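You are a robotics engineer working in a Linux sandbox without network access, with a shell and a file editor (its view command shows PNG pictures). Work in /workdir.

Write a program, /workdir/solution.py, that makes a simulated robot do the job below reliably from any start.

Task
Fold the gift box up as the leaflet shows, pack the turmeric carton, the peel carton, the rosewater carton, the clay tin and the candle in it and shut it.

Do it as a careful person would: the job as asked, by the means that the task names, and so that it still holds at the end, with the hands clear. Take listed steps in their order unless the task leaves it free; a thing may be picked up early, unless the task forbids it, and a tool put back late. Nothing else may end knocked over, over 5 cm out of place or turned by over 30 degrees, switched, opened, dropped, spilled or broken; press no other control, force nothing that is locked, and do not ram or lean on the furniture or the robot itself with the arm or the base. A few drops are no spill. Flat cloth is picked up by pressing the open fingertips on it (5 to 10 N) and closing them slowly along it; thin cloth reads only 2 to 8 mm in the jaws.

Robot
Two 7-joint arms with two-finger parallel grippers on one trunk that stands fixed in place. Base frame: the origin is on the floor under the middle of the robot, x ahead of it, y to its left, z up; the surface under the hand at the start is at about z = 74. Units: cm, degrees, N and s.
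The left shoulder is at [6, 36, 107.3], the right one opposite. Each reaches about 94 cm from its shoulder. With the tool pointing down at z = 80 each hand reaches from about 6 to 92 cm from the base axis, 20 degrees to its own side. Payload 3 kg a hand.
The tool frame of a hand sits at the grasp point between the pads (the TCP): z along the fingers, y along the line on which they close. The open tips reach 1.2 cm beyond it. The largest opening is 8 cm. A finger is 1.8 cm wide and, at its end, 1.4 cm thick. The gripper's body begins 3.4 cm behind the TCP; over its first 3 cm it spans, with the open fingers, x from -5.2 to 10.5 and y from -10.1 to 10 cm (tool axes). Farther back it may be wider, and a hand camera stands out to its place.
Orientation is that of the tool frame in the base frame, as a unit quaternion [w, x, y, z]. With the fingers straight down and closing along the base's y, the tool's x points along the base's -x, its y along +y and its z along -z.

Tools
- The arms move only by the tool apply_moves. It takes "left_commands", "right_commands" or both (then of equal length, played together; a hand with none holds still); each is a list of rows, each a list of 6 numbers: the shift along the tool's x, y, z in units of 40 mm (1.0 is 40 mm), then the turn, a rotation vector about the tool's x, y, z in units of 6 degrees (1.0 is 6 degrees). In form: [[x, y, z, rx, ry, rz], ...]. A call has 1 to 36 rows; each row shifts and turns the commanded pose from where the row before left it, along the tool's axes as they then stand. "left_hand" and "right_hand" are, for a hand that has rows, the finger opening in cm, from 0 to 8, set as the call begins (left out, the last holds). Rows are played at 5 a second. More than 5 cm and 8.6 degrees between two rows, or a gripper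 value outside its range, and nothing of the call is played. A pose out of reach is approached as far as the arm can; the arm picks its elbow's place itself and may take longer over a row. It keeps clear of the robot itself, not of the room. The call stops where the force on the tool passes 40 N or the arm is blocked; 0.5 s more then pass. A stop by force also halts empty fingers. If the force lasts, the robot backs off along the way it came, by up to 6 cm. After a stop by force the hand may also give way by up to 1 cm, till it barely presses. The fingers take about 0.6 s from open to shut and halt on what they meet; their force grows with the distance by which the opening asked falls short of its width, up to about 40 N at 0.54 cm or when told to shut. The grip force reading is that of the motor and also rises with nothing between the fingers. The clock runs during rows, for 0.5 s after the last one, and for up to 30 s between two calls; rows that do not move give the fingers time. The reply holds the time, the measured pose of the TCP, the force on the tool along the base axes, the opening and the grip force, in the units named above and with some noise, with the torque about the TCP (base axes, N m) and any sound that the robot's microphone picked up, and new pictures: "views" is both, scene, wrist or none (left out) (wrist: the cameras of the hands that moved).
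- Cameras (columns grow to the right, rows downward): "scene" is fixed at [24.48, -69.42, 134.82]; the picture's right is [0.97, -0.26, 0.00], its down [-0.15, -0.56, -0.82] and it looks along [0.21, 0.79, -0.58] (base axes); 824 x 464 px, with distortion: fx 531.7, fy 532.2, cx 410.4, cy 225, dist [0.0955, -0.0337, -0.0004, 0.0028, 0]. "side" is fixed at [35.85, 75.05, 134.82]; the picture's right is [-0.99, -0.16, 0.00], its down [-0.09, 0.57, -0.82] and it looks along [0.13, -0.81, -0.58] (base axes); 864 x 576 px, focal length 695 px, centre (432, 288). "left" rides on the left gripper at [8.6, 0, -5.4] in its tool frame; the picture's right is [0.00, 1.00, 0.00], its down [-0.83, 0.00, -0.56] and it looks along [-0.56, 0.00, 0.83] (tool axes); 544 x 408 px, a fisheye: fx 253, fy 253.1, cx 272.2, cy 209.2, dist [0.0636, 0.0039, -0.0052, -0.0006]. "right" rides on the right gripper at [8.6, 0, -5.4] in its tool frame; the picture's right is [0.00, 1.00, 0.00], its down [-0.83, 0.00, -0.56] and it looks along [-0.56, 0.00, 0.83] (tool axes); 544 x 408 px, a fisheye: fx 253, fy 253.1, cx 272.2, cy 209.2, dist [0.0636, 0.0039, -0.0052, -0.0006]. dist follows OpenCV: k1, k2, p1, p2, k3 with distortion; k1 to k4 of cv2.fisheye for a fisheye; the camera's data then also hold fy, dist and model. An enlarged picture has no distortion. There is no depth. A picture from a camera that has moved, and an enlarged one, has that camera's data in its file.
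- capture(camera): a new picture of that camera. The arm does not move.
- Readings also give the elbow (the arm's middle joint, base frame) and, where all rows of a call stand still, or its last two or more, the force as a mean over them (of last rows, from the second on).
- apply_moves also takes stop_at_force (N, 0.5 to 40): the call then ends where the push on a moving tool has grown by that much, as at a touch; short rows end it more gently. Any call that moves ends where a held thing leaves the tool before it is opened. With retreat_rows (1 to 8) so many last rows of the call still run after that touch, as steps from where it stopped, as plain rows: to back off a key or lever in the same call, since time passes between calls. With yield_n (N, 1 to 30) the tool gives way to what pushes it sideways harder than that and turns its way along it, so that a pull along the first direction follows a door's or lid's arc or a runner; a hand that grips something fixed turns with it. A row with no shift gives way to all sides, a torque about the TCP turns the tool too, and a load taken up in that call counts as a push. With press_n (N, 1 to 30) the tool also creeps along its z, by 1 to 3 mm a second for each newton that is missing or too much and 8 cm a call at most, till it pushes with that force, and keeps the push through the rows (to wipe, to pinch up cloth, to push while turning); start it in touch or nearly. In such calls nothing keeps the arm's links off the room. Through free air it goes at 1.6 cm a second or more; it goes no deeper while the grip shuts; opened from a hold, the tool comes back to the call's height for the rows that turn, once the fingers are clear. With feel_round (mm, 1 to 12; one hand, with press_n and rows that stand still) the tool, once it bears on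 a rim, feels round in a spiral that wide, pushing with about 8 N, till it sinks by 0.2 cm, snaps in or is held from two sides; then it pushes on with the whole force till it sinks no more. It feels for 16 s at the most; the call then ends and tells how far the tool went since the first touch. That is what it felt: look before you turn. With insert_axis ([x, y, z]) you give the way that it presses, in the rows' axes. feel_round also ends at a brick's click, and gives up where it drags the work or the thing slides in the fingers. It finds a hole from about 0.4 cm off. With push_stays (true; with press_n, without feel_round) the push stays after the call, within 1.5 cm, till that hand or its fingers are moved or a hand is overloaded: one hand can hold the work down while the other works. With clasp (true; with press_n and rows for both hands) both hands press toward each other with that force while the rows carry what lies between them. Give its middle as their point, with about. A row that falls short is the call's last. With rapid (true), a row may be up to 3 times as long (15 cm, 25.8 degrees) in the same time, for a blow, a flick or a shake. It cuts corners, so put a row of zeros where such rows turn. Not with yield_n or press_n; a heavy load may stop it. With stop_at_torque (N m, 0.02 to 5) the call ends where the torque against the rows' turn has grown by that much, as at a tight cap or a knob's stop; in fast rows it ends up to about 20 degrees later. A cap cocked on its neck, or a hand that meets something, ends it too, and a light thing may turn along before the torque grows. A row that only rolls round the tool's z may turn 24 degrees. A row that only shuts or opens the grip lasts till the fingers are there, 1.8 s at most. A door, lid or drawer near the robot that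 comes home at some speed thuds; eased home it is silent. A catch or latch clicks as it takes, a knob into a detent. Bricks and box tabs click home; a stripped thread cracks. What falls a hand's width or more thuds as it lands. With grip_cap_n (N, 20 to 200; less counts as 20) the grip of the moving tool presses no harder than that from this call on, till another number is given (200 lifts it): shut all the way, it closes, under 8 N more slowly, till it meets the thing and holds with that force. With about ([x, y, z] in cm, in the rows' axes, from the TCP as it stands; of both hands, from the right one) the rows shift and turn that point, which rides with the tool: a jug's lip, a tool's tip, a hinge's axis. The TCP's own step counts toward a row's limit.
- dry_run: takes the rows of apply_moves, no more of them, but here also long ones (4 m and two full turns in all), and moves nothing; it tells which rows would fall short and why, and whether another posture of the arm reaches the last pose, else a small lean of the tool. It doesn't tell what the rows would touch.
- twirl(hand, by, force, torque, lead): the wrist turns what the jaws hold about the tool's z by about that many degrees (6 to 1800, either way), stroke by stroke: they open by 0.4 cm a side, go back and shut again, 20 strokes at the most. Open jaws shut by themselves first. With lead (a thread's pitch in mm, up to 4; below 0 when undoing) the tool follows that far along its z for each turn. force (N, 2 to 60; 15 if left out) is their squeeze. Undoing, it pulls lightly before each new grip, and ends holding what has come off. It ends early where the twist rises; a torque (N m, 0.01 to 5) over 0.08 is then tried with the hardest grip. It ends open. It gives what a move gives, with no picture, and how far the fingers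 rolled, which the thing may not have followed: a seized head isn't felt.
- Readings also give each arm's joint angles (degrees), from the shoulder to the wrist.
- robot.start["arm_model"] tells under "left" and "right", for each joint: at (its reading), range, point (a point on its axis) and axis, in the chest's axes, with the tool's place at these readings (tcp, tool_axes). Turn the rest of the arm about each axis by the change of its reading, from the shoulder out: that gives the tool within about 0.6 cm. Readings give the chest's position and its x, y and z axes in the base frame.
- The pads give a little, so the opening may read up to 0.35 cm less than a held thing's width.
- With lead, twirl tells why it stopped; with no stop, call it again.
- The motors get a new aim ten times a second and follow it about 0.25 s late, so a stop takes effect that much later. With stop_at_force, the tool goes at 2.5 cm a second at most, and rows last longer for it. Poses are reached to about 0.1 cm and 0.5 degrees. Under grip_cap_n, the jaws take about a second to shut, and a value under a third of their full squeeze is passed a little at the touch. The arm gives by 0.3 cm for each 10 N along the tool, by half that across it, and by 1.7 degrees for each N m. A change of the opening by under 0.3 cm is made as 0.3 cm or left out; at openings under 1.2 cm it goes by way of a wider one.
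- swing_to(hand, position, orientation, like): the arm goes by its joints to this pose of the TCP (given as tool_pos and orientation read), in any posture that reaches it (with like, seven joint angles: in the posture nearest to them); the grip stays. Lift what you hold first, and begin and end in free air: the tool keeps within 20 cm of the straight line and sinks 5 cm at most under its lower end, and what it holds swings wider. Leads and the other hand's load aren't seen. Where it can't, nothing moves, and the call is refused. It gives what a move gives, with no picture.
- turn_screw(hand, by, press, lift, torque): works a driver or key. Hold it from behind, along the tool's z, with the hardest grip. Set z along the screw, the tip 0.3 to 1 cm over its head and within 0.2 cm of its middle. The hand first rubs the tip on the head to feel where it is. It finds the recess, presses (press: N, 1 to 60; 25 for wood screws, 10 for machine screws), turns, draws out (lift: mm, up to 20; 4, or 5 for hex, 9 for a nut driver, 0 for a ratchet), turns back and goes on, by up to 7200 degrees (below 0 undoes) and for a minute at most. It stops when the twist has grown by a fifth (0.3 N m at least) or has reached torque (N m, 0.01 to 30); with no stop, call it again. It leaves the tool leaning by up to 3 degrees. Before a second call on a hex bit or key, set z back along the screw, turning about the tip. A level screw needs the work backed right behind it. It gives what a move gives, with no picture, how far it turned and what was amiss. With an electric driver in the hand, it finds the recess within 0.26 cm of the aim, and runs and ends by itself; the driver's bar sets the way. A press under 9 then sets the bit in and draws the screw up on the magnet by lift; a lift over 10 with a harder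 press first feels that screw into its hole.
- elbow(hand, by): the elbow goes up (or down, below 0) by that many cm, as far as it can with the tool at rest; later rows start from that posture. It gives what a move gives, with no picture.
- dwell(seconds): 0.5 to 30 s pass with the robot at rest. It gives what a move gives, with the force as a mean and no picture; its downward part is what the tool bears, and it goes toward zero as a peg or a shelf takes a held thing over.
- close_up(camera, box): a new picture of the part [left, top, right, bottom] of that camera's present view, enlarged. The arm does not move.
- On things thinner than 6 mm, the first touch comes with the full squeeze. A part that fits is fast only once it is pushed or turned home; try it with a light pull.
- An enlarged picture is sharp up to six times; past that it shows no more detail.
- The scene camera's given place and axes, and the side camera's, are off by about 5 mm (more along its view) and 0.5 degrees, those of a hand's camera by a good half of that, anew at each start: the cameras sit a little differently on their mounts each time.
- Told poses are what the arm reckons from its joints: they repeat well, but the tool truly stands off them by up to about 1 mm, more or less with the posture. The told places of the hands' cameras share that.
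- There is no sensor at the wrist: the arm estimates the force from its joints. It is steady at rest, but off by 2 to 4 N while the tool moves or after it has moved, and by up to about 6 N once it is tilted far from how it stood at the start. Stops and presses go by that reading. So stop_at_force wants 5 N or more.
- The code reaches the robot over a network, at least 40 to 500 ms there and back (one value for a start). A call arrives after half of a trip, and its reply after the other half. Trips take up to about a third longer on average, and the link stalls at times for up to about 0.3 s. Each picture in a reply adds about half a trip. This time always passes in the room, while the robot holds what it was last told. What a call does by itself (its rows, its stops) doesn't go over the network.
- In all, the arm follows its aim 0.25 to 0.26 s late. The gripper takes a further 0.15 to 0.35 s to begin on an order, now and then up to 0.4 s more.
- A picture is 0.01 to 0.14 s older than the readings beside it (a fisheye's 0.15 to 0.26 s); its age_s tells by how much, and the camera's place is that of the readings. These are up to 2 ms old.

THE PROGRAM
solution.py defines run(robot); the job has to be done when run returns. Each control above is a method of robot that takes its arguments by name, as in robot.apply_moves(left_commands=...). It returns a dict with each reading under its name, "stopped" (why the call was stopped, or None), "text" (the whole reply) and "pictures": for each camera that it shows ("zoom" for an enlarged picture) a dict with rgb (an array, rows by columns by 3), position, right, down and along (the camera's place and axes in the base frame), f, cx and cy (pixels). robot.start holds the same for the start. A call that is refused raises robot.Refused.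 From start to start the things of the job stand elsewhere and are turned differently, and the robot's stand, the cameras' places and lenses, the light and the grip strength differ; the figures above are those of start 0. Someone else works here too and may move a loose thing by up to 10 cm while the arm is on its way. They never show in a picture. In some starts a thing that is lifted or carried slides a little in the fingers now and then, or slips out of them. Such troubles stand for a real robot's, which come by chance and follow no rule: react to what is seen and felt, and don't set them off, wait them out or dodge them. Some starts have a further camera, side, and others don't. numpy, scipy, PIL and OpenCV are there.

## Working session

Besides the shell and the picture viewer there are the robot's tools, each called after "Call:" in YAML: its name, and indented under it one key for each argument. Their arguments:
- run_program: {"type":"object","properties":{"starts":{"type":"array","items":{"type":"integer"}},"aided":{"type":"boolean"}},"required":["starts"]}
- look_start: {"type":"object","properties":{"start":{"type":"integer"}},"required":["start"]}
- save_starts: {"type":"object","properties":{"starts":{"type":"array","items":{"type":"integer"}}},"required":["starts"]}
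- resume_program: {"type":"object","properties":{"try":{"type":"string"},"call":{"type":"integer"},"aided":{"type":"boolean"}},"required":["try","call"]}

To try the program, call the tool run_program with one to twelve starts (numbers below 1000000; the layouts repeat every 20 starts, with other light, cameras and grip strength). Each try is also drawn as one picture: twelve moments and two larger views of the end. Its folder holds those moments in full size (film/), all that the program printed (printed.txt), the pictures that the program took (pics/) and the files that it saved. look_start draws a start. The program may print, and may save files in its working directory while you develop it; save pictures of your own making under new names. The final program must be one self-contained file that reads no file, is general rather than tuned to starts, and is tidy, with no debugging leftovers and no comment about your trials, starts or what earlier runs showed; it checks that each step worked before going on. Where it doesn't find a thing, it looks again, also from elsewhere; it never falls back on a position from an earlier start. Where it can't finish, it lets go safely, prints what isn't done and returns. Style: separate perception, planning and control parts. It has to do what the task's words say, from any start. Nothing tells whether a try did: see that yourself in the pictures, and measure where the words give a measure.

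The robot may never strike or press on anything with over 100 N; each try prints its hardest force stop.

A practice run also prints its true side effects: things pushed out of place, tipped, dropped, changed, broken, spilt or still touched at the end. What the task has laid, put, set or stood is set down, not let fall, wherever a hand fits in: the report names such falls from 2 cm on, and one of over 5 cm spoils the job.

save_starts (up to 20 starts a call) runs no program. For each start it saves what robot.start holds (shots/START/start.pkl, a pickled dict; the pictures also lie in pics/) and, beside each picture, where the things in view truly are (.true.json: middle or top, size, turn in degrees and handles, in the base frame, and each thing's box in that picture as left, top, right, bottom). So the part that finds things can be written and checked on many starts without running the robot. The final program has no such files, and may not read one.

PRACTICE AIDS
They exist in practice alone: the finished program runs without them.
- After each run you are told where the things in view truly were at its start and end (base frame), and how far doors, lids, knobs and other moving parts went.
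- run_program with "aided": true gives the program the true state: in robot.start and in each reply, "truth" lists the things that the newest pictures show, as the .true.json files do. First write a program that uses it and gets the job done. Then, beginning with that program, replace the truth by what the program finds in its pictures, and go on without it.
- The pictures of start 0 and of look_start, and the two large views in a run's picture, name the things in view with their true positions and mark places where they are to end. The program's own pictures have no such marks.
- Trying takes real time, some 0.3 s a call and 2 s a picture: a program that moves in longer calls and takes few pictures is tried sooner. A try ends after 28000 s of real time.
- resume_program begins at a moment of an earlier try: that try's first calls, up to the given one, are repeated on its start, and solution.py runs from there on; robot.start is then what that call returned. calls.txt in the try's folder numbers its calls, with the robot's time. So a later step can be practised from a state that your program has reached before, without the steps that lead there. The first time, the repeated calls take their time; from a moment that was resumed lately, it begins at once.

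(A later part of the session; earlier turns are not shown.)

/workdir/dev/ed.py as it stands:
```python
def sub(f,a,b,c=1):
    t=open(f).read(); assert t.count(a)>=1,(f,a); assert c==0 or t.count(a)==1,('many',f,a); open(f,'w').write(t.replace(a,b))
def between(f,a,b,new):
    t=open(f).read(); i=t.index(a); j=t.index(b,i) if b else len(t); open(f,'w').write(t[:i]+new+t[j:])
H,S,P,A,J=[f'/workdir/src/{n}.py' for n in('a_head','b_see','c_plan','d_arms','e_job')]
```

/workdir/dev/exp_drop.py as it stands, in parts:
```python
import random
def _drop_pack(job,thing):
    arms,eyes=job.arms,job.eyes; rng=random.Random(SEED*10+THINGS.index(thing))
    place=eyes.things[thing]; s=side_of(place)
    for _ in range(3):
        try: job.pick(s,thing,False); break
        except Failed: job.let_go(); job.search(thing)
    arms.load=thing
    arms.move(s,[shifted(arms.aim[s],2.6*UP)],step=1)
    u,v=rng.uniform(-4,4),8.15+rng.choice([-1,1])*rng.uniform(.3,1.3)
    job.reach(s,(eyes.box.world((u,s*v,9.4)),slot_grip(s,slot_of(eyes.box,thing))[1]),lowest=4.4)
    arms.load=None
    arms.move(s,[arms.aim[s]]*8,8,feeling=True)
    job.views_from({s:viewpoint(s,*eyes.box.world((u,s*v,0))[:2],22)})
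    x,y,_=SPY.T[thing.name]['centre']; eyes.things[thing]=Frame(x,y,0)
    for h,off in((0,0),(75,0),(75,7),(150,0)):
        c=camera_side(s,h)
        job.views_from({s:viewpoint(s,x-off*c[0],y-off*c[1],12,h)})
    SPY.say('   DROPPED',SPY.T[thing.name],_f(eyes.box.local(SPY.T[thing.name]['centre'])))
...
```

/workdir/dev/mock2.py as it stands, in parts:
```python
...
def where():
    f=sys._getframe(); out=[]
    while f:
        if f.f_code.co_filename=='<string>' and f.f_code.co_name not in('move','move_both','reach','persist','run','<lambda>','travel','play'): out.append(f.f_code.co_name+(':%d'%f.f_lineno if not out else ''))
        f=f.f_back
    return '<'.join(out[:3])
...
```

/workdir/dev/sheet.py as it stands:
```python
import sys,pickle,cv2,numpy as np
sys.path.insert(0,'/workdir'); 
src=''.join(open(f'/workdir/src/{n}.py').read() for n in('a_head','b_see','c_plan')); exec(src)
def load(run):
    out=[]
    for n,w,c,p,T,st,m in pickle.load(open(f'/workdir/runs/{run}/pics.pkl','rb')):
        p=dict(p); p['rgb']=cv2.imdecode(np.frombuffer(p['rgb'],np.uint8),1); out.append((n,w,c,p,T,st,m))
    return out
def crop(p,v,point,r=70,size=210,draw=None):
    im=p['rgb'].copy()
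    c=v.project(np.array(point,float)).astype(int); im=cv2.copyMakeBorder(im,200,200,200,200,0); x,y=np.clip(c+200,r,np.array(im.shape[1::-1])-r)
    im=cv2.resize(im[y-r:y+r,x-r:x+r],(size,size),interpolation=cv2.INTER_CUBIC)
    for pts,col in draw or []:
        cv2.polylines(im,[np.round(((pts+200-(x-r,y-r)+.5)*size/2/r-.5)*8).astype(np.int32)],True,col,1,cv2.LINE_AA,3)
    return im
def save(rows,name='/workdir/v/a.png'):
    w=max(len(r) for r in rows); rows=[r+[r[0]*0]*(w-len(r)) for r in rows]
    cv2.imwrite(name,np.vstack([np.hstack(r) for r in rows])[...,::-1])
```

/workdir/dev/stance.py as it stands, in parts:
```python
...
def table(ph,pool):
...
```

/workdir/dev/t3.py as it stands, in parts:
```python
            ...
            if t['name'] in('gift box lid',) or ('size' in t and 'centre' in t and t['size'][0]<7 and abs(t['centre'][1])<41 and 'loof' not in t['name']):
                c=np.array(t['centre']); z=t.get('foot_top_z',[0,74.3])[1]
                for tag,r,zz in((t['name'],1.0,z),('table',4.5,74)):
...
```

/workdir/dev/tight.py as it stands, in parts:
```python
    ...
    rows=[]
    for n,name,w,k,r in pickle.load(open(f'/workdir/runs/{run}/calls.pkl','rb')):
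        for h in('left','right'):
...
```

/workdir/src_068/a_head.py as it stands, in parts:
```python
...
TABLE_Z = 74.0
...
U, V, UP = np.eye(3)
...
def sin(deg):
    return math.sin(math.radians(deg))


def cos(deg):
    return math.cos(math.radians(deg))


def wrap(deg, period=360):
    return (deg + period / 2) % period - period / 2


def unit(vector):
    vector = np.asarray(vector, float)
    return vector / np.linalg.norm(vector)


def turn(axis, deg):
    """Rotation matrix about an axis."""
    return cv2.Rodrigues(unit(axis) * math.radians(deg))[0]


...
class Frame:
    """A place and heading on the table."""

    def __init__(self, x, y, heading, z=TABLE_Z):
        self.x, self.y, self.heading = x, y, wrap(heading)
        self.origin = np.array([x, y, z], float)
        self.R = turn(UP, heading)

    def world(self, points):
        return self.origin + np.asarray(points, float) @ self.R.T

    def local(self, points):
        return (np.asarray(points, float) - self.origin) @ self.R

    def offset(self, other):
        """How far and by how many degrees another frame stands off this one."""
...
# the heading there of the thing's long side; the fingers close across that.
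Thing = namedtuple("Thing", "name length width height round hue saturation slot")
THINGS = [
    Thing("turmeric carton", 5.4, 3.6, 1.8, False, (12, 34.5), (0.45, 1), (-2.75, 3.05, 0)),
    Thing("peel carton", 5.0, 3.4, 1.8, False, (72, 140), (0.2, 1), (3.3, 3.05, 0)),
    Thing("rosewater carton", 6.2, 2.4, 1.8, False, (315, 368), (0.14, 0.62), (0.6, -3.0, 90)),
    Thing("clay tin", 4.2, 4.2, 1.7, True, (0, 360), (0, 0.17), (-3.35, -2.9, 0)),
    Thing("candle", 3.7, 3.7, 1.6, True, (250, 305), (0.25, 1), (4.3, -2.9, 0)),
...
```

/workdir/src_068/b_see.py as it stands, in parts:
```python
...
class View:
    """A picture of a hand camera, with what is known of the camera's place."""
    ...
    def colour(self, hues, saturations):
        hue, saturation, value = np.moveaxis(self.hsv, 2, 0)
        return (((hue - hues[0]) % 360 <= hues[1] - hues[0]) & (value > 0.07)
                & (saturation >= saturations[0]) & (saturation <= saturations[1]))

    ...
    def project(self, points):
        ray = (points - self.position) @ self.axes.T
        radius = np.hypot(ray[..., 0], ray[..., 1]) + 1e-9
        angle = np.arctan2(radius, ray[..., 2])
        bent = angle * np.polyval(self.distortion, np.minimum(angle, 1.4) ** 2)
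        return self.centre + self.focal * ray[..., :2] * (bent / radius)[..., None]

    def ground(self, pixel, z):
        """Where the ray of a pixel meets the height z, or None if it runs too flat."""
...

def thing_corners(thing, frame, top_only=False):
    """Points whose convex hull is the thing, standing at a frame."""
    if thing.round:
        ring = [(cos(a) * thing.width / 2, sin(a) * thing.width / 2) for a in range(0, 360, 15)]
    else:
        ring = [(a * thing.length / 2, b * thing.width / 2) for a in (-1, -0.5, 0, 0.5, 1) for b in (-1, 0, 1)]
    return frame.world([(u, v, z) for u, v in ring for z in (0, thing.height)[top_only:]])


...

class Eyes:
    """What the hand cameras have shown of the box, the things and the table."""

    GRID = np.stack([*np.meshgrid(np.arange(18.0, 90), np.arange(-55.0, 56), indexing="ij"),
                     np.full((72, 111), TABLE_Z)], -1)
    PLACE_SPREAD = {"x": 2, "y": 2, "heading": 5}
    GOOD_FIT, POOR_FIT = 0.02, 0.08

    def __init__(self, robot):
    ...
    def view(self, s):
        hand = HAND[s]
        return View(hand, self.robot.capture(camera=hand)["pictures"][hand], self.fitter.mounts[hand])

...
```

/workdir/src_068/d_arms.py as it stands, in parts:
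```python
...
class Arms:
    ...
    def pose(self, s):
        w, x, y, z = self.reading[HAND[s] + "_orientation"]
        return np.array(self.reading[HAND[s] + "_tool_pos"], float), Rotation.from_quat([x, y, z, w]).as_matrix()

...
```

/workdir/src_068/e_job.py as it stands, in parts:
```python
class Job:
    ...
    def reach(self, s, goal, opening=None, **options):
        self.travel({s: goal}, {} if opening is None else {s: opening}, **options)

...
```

View /workdir/v/a.png

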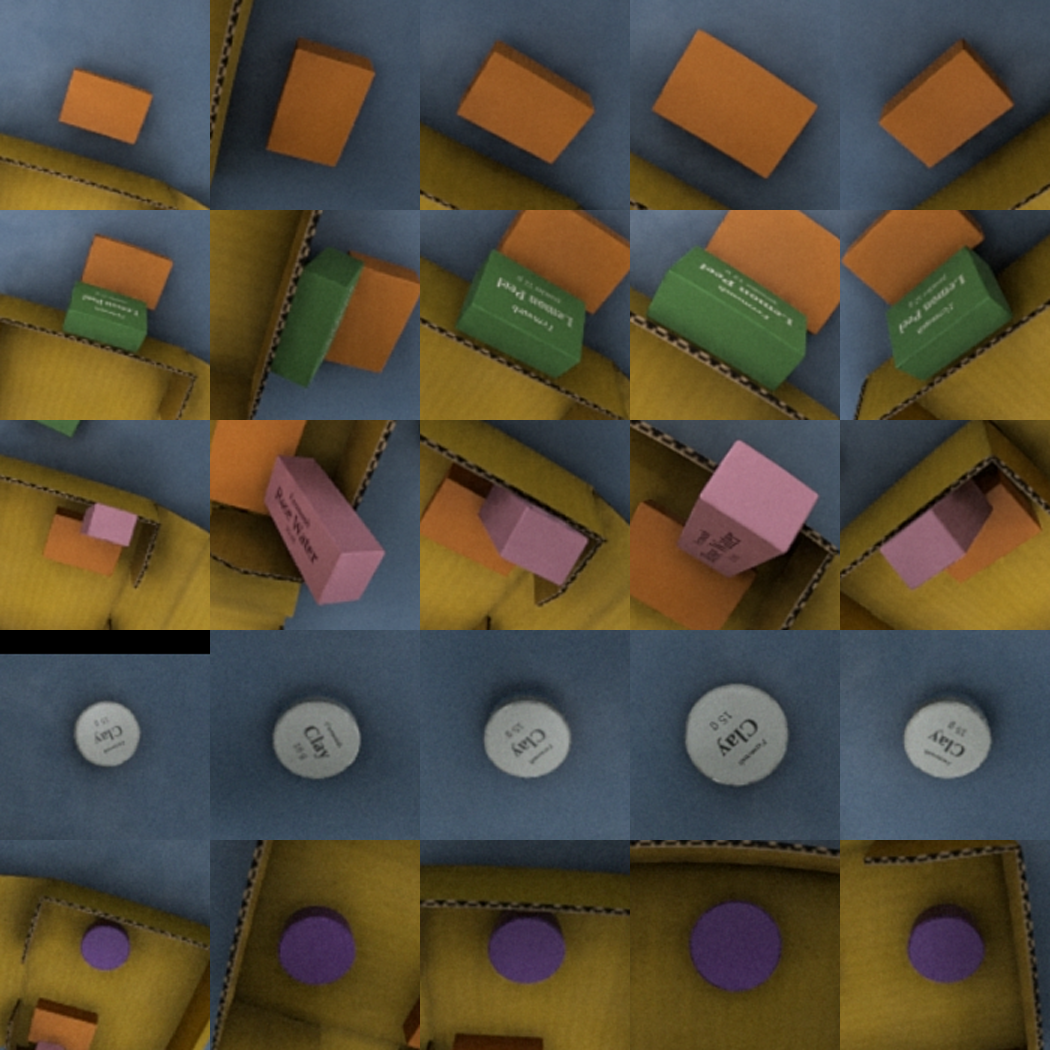

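```bash
cd /workdir && python3 - <<'E'
exec(open('dev/ed.py').read())
sub(H,'''    """A place and heading on the table."""

    def __init__(self, x, y, heading, z=TABLE_Z):
        self.x, self.y, self.heading = x, y, wrap(heading)
        self.origin = np.array([x, y, z], float)
        self.R = turn(UP, heading)
''','''    """A place and heading on the table, and for what doesn't lie flat a tip about x and y."""

    def __init__(self, x, y, heading, z=TABLE_Z, *tip):
        self.x, self.y, self.heading, self.tip = x, y, wrap(heading), tip
        self.origin = np.array([x, y, z], float)
        self.R = turn(UP, heading)
        if tip:
            self.R = cv2.Rodrigues(np.radians([*tip, 0]))[0] @ self.R
''')
between(S,'def thing_corners','class Eyes','''def thing_corners(thing, frame):
    """Points on a thing's foot and then on its top, whose convex hull is the thing."""
    if thing.round:
        face = [(cos(a), sin(a)) for a in range(0, 360, 15)] + [(cos(a) / 2, sin(a) / 2) for a in range(0, 360, 60)]
    else:
        face = [(a, b) for a in (-1, -0.5, 0, 0.5, 1) for b in (-1, 0, 1)]
    return frame.world([(a * thing.length / 2, b * thing.width / 2, z) for z in (0, thing.height) for a, b in face])


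def thing_middle(thing, frame):
    return frame.world((0, 0, thing.height / 2))


class Patch:
    """A patch of a thing's colour in a view, kept as how far it extends in each direction."""

    DIRECTIONS = np.array([(cos(a), sin(a)) for a in range(0, 360, 15)]).T
    FINGERS_ROW = 270

    def __init__(self, view, thing, pixels, middle, size):
        self.view, self.thing, self.middle, self.size = view, thing, middle, size
        self.extent = (pixels @ self.DIRECTIONS).max(0)
        self.above_fingers = pixels[:, 1].mean() < self.FINGERS_ROW

    @classmethod
    def find(cls, view, thing, base=TABLE_Z, least=0.15, most=3.0):
        """The patches whose area lies within these shares of the thing's, were it flat at the height base."""
        mask = view.colour(thing.hue, thing.saturation).astype(np.uint8)
        for operation in (cv2.MORPH_OPEN, cv2.MORPH_CLOSE):
            mask = cv2.morphologyEx(mask, operation, np.ones((3, 3)))
        count, labels, stats, centres = cv2.connectedComponentsWithStats(mask)
        for label in range(1, count):
            area = stats[label, cv2.CC_STAT_AREA]
            middle = view.ground(centres[label], base + 0.7 * thing.height) if area > 60 else None
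            if middle is None:
                continue
            expected = cv2.contourArea(cv2.convexHull(
                view.project(thing_corners(thing, Frame(*middle[:2], 0, base))).astype(np.float32)))
            blob = (labels == label).astype(np.uint8)
            around = cv2.dilate(blob, np.ones((13, 13))) > cv2.dilate(blob, np.ones((7, 7)))
            if not least < area / expected < most or np.mean((view.table | view.card)[around]) < 0.4:
                continue
            if thing.white:
                value = view.hsv[..., 2]
                blob &= value > 0.72 * np.percentile(value[blob > 0], 85)
            yield cls(view, thing, np.argwhere(blob)[:, ::-1], middle, math.sqrt(expected))

    def errors(self, frame):
        """By how many pixels the thing, at a frame, reaches past the patch in each direction."""
        points = thing_corners(self.thing, frame)
        past = self.view.project(points) @ self.DIRECTIONS - self.extent
        if not self.thing.white:
            return past.max(0)
        outward = frame.local(points) / (self.thing.width / 2, self.thing.width / 2, self.thing.height / 2) - UP
        lit = np.maximum(outward[:, :2] @ frame.R[2, :2], outward[:, 2] * frame.R[2, 2]) > 0.45
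        return np.minimum(past.max(0), 0) + np.maximum(past[lit].max(0), 0)  # in shade it takes the ground's colour


def locate_thing(view, thing, base=TABLE_Z):
    """Frame of a thing that lies flat and unhidden at the height base, or None if the view doesn't show it so."""
    found = []
    for patch in Patch.find(view, thing, base, 0.4, 1.8):
        def errors(place):
            error = patch.errors(Frame(*place, base))
            return error - np.clip(error.mean(), -0.5, 2)  # blurred edges shrink the patch all round

        fit = min((least_squares(errors, [*patch.middle[:2], heading], loss="soft_l1", x_scale=[1, 1, 20], max_nfev=15)
                   for heading in ([0] if thing.round else [0, 60, 120])), key=lambda result: result.cost)
        misfit = np.abs(fit.fun).mean() / patch.size
        if misfit < 0.05:
            found.append((misfit, Frame(*fit.x, base)))
    return min(found, key=lambda entry: entry[0])[1] if found else None


def patches_near(views, thing, point, reach):
    """Of each view, the patch of the thing's colour whose ray passes nearest to a point, if within reach."""
    def miss(patch):
        return np.linalg.norm(np.cross(point - patch.middle, unit(patch.middle - patch.view.position)))

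    found = [min(Patch.find(view, thing), key=miss, default=None) for view in views]
    return [patch for patch in found if patch and miss(patch) < reach]


def hidden_errors(patches, frame):
    """Errors of a thing against patches, with little weight on parts that may be hidden."""
    error = np.concatenate([patch.errors(frame) for patch in patches]) - 0.8
    return np.where(error > 0, 1.5 * np.arctan(error / 1.5), error)


def measure_thing(patches):
    """Frame of a thing in any pose from its patches in several views, or None if none explains them."""
    thing = patches[0].thing
    rays = [unit(patch.middle - patch.view.position) for patch in patches]
    middle = least_squares(lambda point: np.ravel([np.cross(point - patch.middle, ray)
                                                   for patch, ray in zip(patches, rays)]), patches[0].middle).x

    def frame(values):
        x, y, z = values[:3] - Frame(0, 0, 0, 0, *values[4:]).R[:, 2] * thing.height / 2
        return Frame(x, y, values[3], z, *values[4:])

    def errors(values):
        return hidden_errors(patches, frame(values))

    tips = [(0, 0)] + [(tip * cos(a), tip * sin(a)) for tip in (30, 60, 90) for a in range(0, 360, 30)]
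    starts = [np.array([*middle, heading, *tip]) for heading in range(0, 180, 180 if thing.round else 30) for tip in tips]
    starts.sort(key=lambda values: np.abs(errors(values)).sum())
    fit = min((least_squares(errors, start, loss="soft_l1", x_scale=[1, 1, 1, 20, 20, 20], max_nfev=20)
               for start in starts[:15]), key=lambda result: result.cost)
    DEBUG[:] = [np.median(np.abs(fit.fun)), np.abs(fit.fun).mean(), fit.fun.min()]
    return frame(fit.x) if np.abs(fit.fun).mean() < 1.6 else None
DEBUG=[]

''')
sub(H,'''Thing = namedtuple("Thing", "name length width height round hue saturation slot")
''','''class Thing(namedtuple("Thing", "name length width height round hue saturation slot")):
    white = property(lambda self: self.saturation[0] == 0)
''')
E
cat > dev/pose_test.py <<'E'
exec(open('/workdir/dev/sheet.py').read())
import time
rows=[]
for run in('069_start37','070_start37'):
    P=[x for x in load(run) if '_drop_pack' in x[1] and 'pick' not in x[1] and 'search' not in x[1]]
    for k in range(0,len(P),5):
        th=THINGS[k//5]; T=P[k+4][4][th.name]; views=[View(x[2],x[3],x[6][x[2]]) for x in P[k:k+5]]
        t=time.process_time(); pa=patches_near(views,th,np.array(T['centre'])+(1,-1,0),4); f=measure_thing(pa)
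        print(th.name,len(pa),T['tilt'],T['yaw'],np.round(DEBUG,2),f'{time.process_time()-t:.1f}s',f and (np.round(thing_middle(th,f)-T['centre'],2),round(np.hypot(*f.tip)),round(math.degrees(math.atan2(f.R[1,0],f.R[0,0])))))
        if f: rows.append([crop(x[3],v,T['centre'],size=140,draw=[(cv2.convexHull(v.project(thing_corners(th,f)).astype(np.float32))[:,0],(255,255,255))]) for x,v in zip(P[k:k+5],views)])
save(rows)
E
python3 dev/pose_test.py
```

```text
turmeric carton 5 180 -18.0 [ 0.5   0.56 -1.8 ] 0.4s (array([-0.07,  0.02, -0.2 ]), 3, -18)
peel carton 5 71 162.0 [ 0.74  0.77 -2.34] 0.5s (array([-0.06,  0.04, -0.16]), 74, -18)
turmeric carton 5 180 -19.0 [ 0.53  0.62 -4.57] 0.5s (array([ 0.01,  0.01, -0.02]), 4, -18)
peel carton 5 180 152.0 [ 0.48  0.58 -1.4 ] 0.4s (array([-0.05, -0.01, -0.14]), 2, 153)
rosewater carton 5 66 71.0 [ 0.76  0.85 -2.54] 0.5s (array([-0.04, -0.01, -0.18]), 66, 74)
clay tin 5 0 29.0 [ 0.51  0.53 -1.66] 0.7s (array([-0.02, -0.03, -0.1 ]), 4, 17)
candle 5 180 -148.0 [ 0.43  0.8  -1.08] 0.5s (array([ 0.03,  0.02, -0.39]), 7, 37)
```

```bash
cd /workdir && python3 - <<'E'
exec(open('dev/ed.py').read())
sub(S,'''DEBUG=[]
''','''DEBUG=[]

def refine_thing(patches, place):
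    """Shift and turn a thing's frame onto its patches; None if that doesn't explain them."""
    def frame(change):
        return Frame(*np.add((place.x, place.y, place.heading), change), place.origin[2], *place.tip)

    fit = least_squares(lambda change: np.append(hidden_errors(patches, frame(change)), change / (1, 1, 10)),
                        np.zeros(3), loss="soft_l1", x_scale=[1, 1, 20], max_nfev=30)
    DEBUG[:] = [np.abs(fit.fun).mean()]
    return frame(fit.x) if np.abs(fit.fun).mean() < 1.6 else None

''')
E
cat > dev/pick_test.py <<'E'
exec(open('/workdir/dev/sheet.py').read())
import glob,os,re
rng=np.random.default_rng(0); res={t.name:[] for t in THINGS}
for d in sorted(glob.glob('/workdir/runs/06[1248]_start*')):
    run=os.path.basename(d)
    if run=='068_start31': continue
    calls={c[0]:c for c in pickle.load(open(d+'/calls.pkl','rb'))}
    for x in load(run):
        if 'pick' not in x[1]: continue
        v=View(x[2],x[3],x[6][x[2]]); tcp=np.array(calls[x[0]-1][4][x[2]+'_tool_pos'])
        th=min(THINGS,key=lambda t:np.linalg.norm(np.array(x[4][t.name]['centre'][:2])-tcp[:2])); T=x[4][th.name]
        if np.linalg.norm(np.array(T['centre'][:2])-tcp[:2])>1.5: continue
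        f0=Frame(*(T['centre'][:2]+rng.normal(0,.4,2)),T['yaw']+rng.normal(0,4),TABLE_Z+(.3 if T['foot_top_z'][0]>74.15 else 0))
        pa=patches_near([v],th,thing_middle(th,f0),2.5); f=refine_thing(pa,f0) if pa else None; g=locate_thing(v,th,f0.origin[2])
        e=lambda f:[np.nan]*2 if f is None else [np.linalg.norm(f.origin[:2]-T['centre'][:2]),0 if th.round else abs(wrap(f.heading-T['yaw'],180))]
        res[th.name].append(e(f)+e(g)+DEBUG[:1])
        if f is None or e(f)[0]>.3: print(run,x[0],th.name,np.round(res[th.name][-1],2))
np.set_printoptions(precision=2,suppress=True)
for n,r in res.items(): print(n,len(r),np.nanmean(r,0),np.nanmax(r,0))
E
python3 dev/pick_test.py
```

```text
061_start12 26 rosewater carton [0.47 0.03 0.27 0.17 0.94]
062_start7 294 turmeric carton [0.31 0.99 0.09 0.37 1.09]
064_start8 395 peel carton [0.4  0.13 0.26 0.14 1.  ]
turmeric carton 30 [0.12 0.46 0.12 0.34 0.73] [0.31 1.49 0.3  1.09 1.09]
peel carton 28 [0.11 0.43 0.12 0.32 0.77] [0.4  1.54 0.26 0.84 1.03]
rosewater carton 28 [0.13 0.4  0.14 0.33 0.67] [0.47 1.08 0.27 1.29 0.94]
clay tin 29 [0.12 0.   0.12 0.   0.36] [0.23 0.   0.23 0.   0.52]
candle 30 [0.12 0.   0.12 0.   0.36] [0.24 0.   0.25 0.   0.57]
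```

```bash
cd /workdir && python3 - <<'E'
exec(open('dev/ed.py').read())
sub(S,'''    error = np.concatenate([patch.errors(frame) for patch in patches]) - 0.8
    return np.where(error > 0, 1.5 * np.arctan(error / 1.5), error)
''','''    error = np.array([patch.errors(frame) for patch in patches])
    error = (error - np.clip(np.minimum(error, 3.5).mean(1, keepdims=True), -0.5, 2)).ravel()
    return np.where(error > 0, 2 * np.arctan(error / 2), error)
''')
E
python3 dev/pick_test.py; python3 dev/pose_test.py
```

```text
turmeric carton 30 [0.12 0.34 0.12 0.34 0.5 ] [0.29 1.02 0.3  1.09 0.75]
peel carton 28 [0.12 0.3  0.12 0.32 0.54] [0.26 0.82 0.26 0.84 0.76]
rosewater carton 28 [0.14 0.33 0.14 0.33 0.51] [0.27 1.23 0.27 1.29 0.75]
clay tin 29 [0.12 0.   0.12 0.   0.3 ] [0.23 0.   0.23 0.   0.37]
candle 30 [0.12 0.   0.12 0.   0.33] [0.25 0.   0.25 0.   0.41]
turmeric carton 5 180 -18.0 [ 0.4   0.49 -2.23] 0.4s (array([-0.07,  0.04, -0.09]), 1, 162)
peel carton 5 71 162.0 [ 0.64  0.76 -3.07] 0.5s (array([-0.05,  0.04, -0.11]), 73, 162)
turmeric carton 5 180 -19.0 [ 0.44  0.61 -4.32] 0.4s (array([ 0.01,  0.02, -0.02]), 2, 162)
peel carton 5 180 152.0 [ 0.46  0.56 -1.74] 0.4s (array([-0.05,  0.01, -0.03]), 2, 153)
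rosewater carton 5 66 71.0 [ 0.57  0.84 -2.8 ] 0.5s (array([-0.05, -0.01, -0.14]), 66, 73)
clay tin 5 0 29.0 [ 0.42  0.49 -1.21] 0.7s (array([-0.04, -0.03, -0.16]), 4, -6)
candle 5 180 -148.0 [ 0.62  0.78 -1.36] 0.6s (array([ 0.04,  0.03, -0.02]), 22, 6)
```

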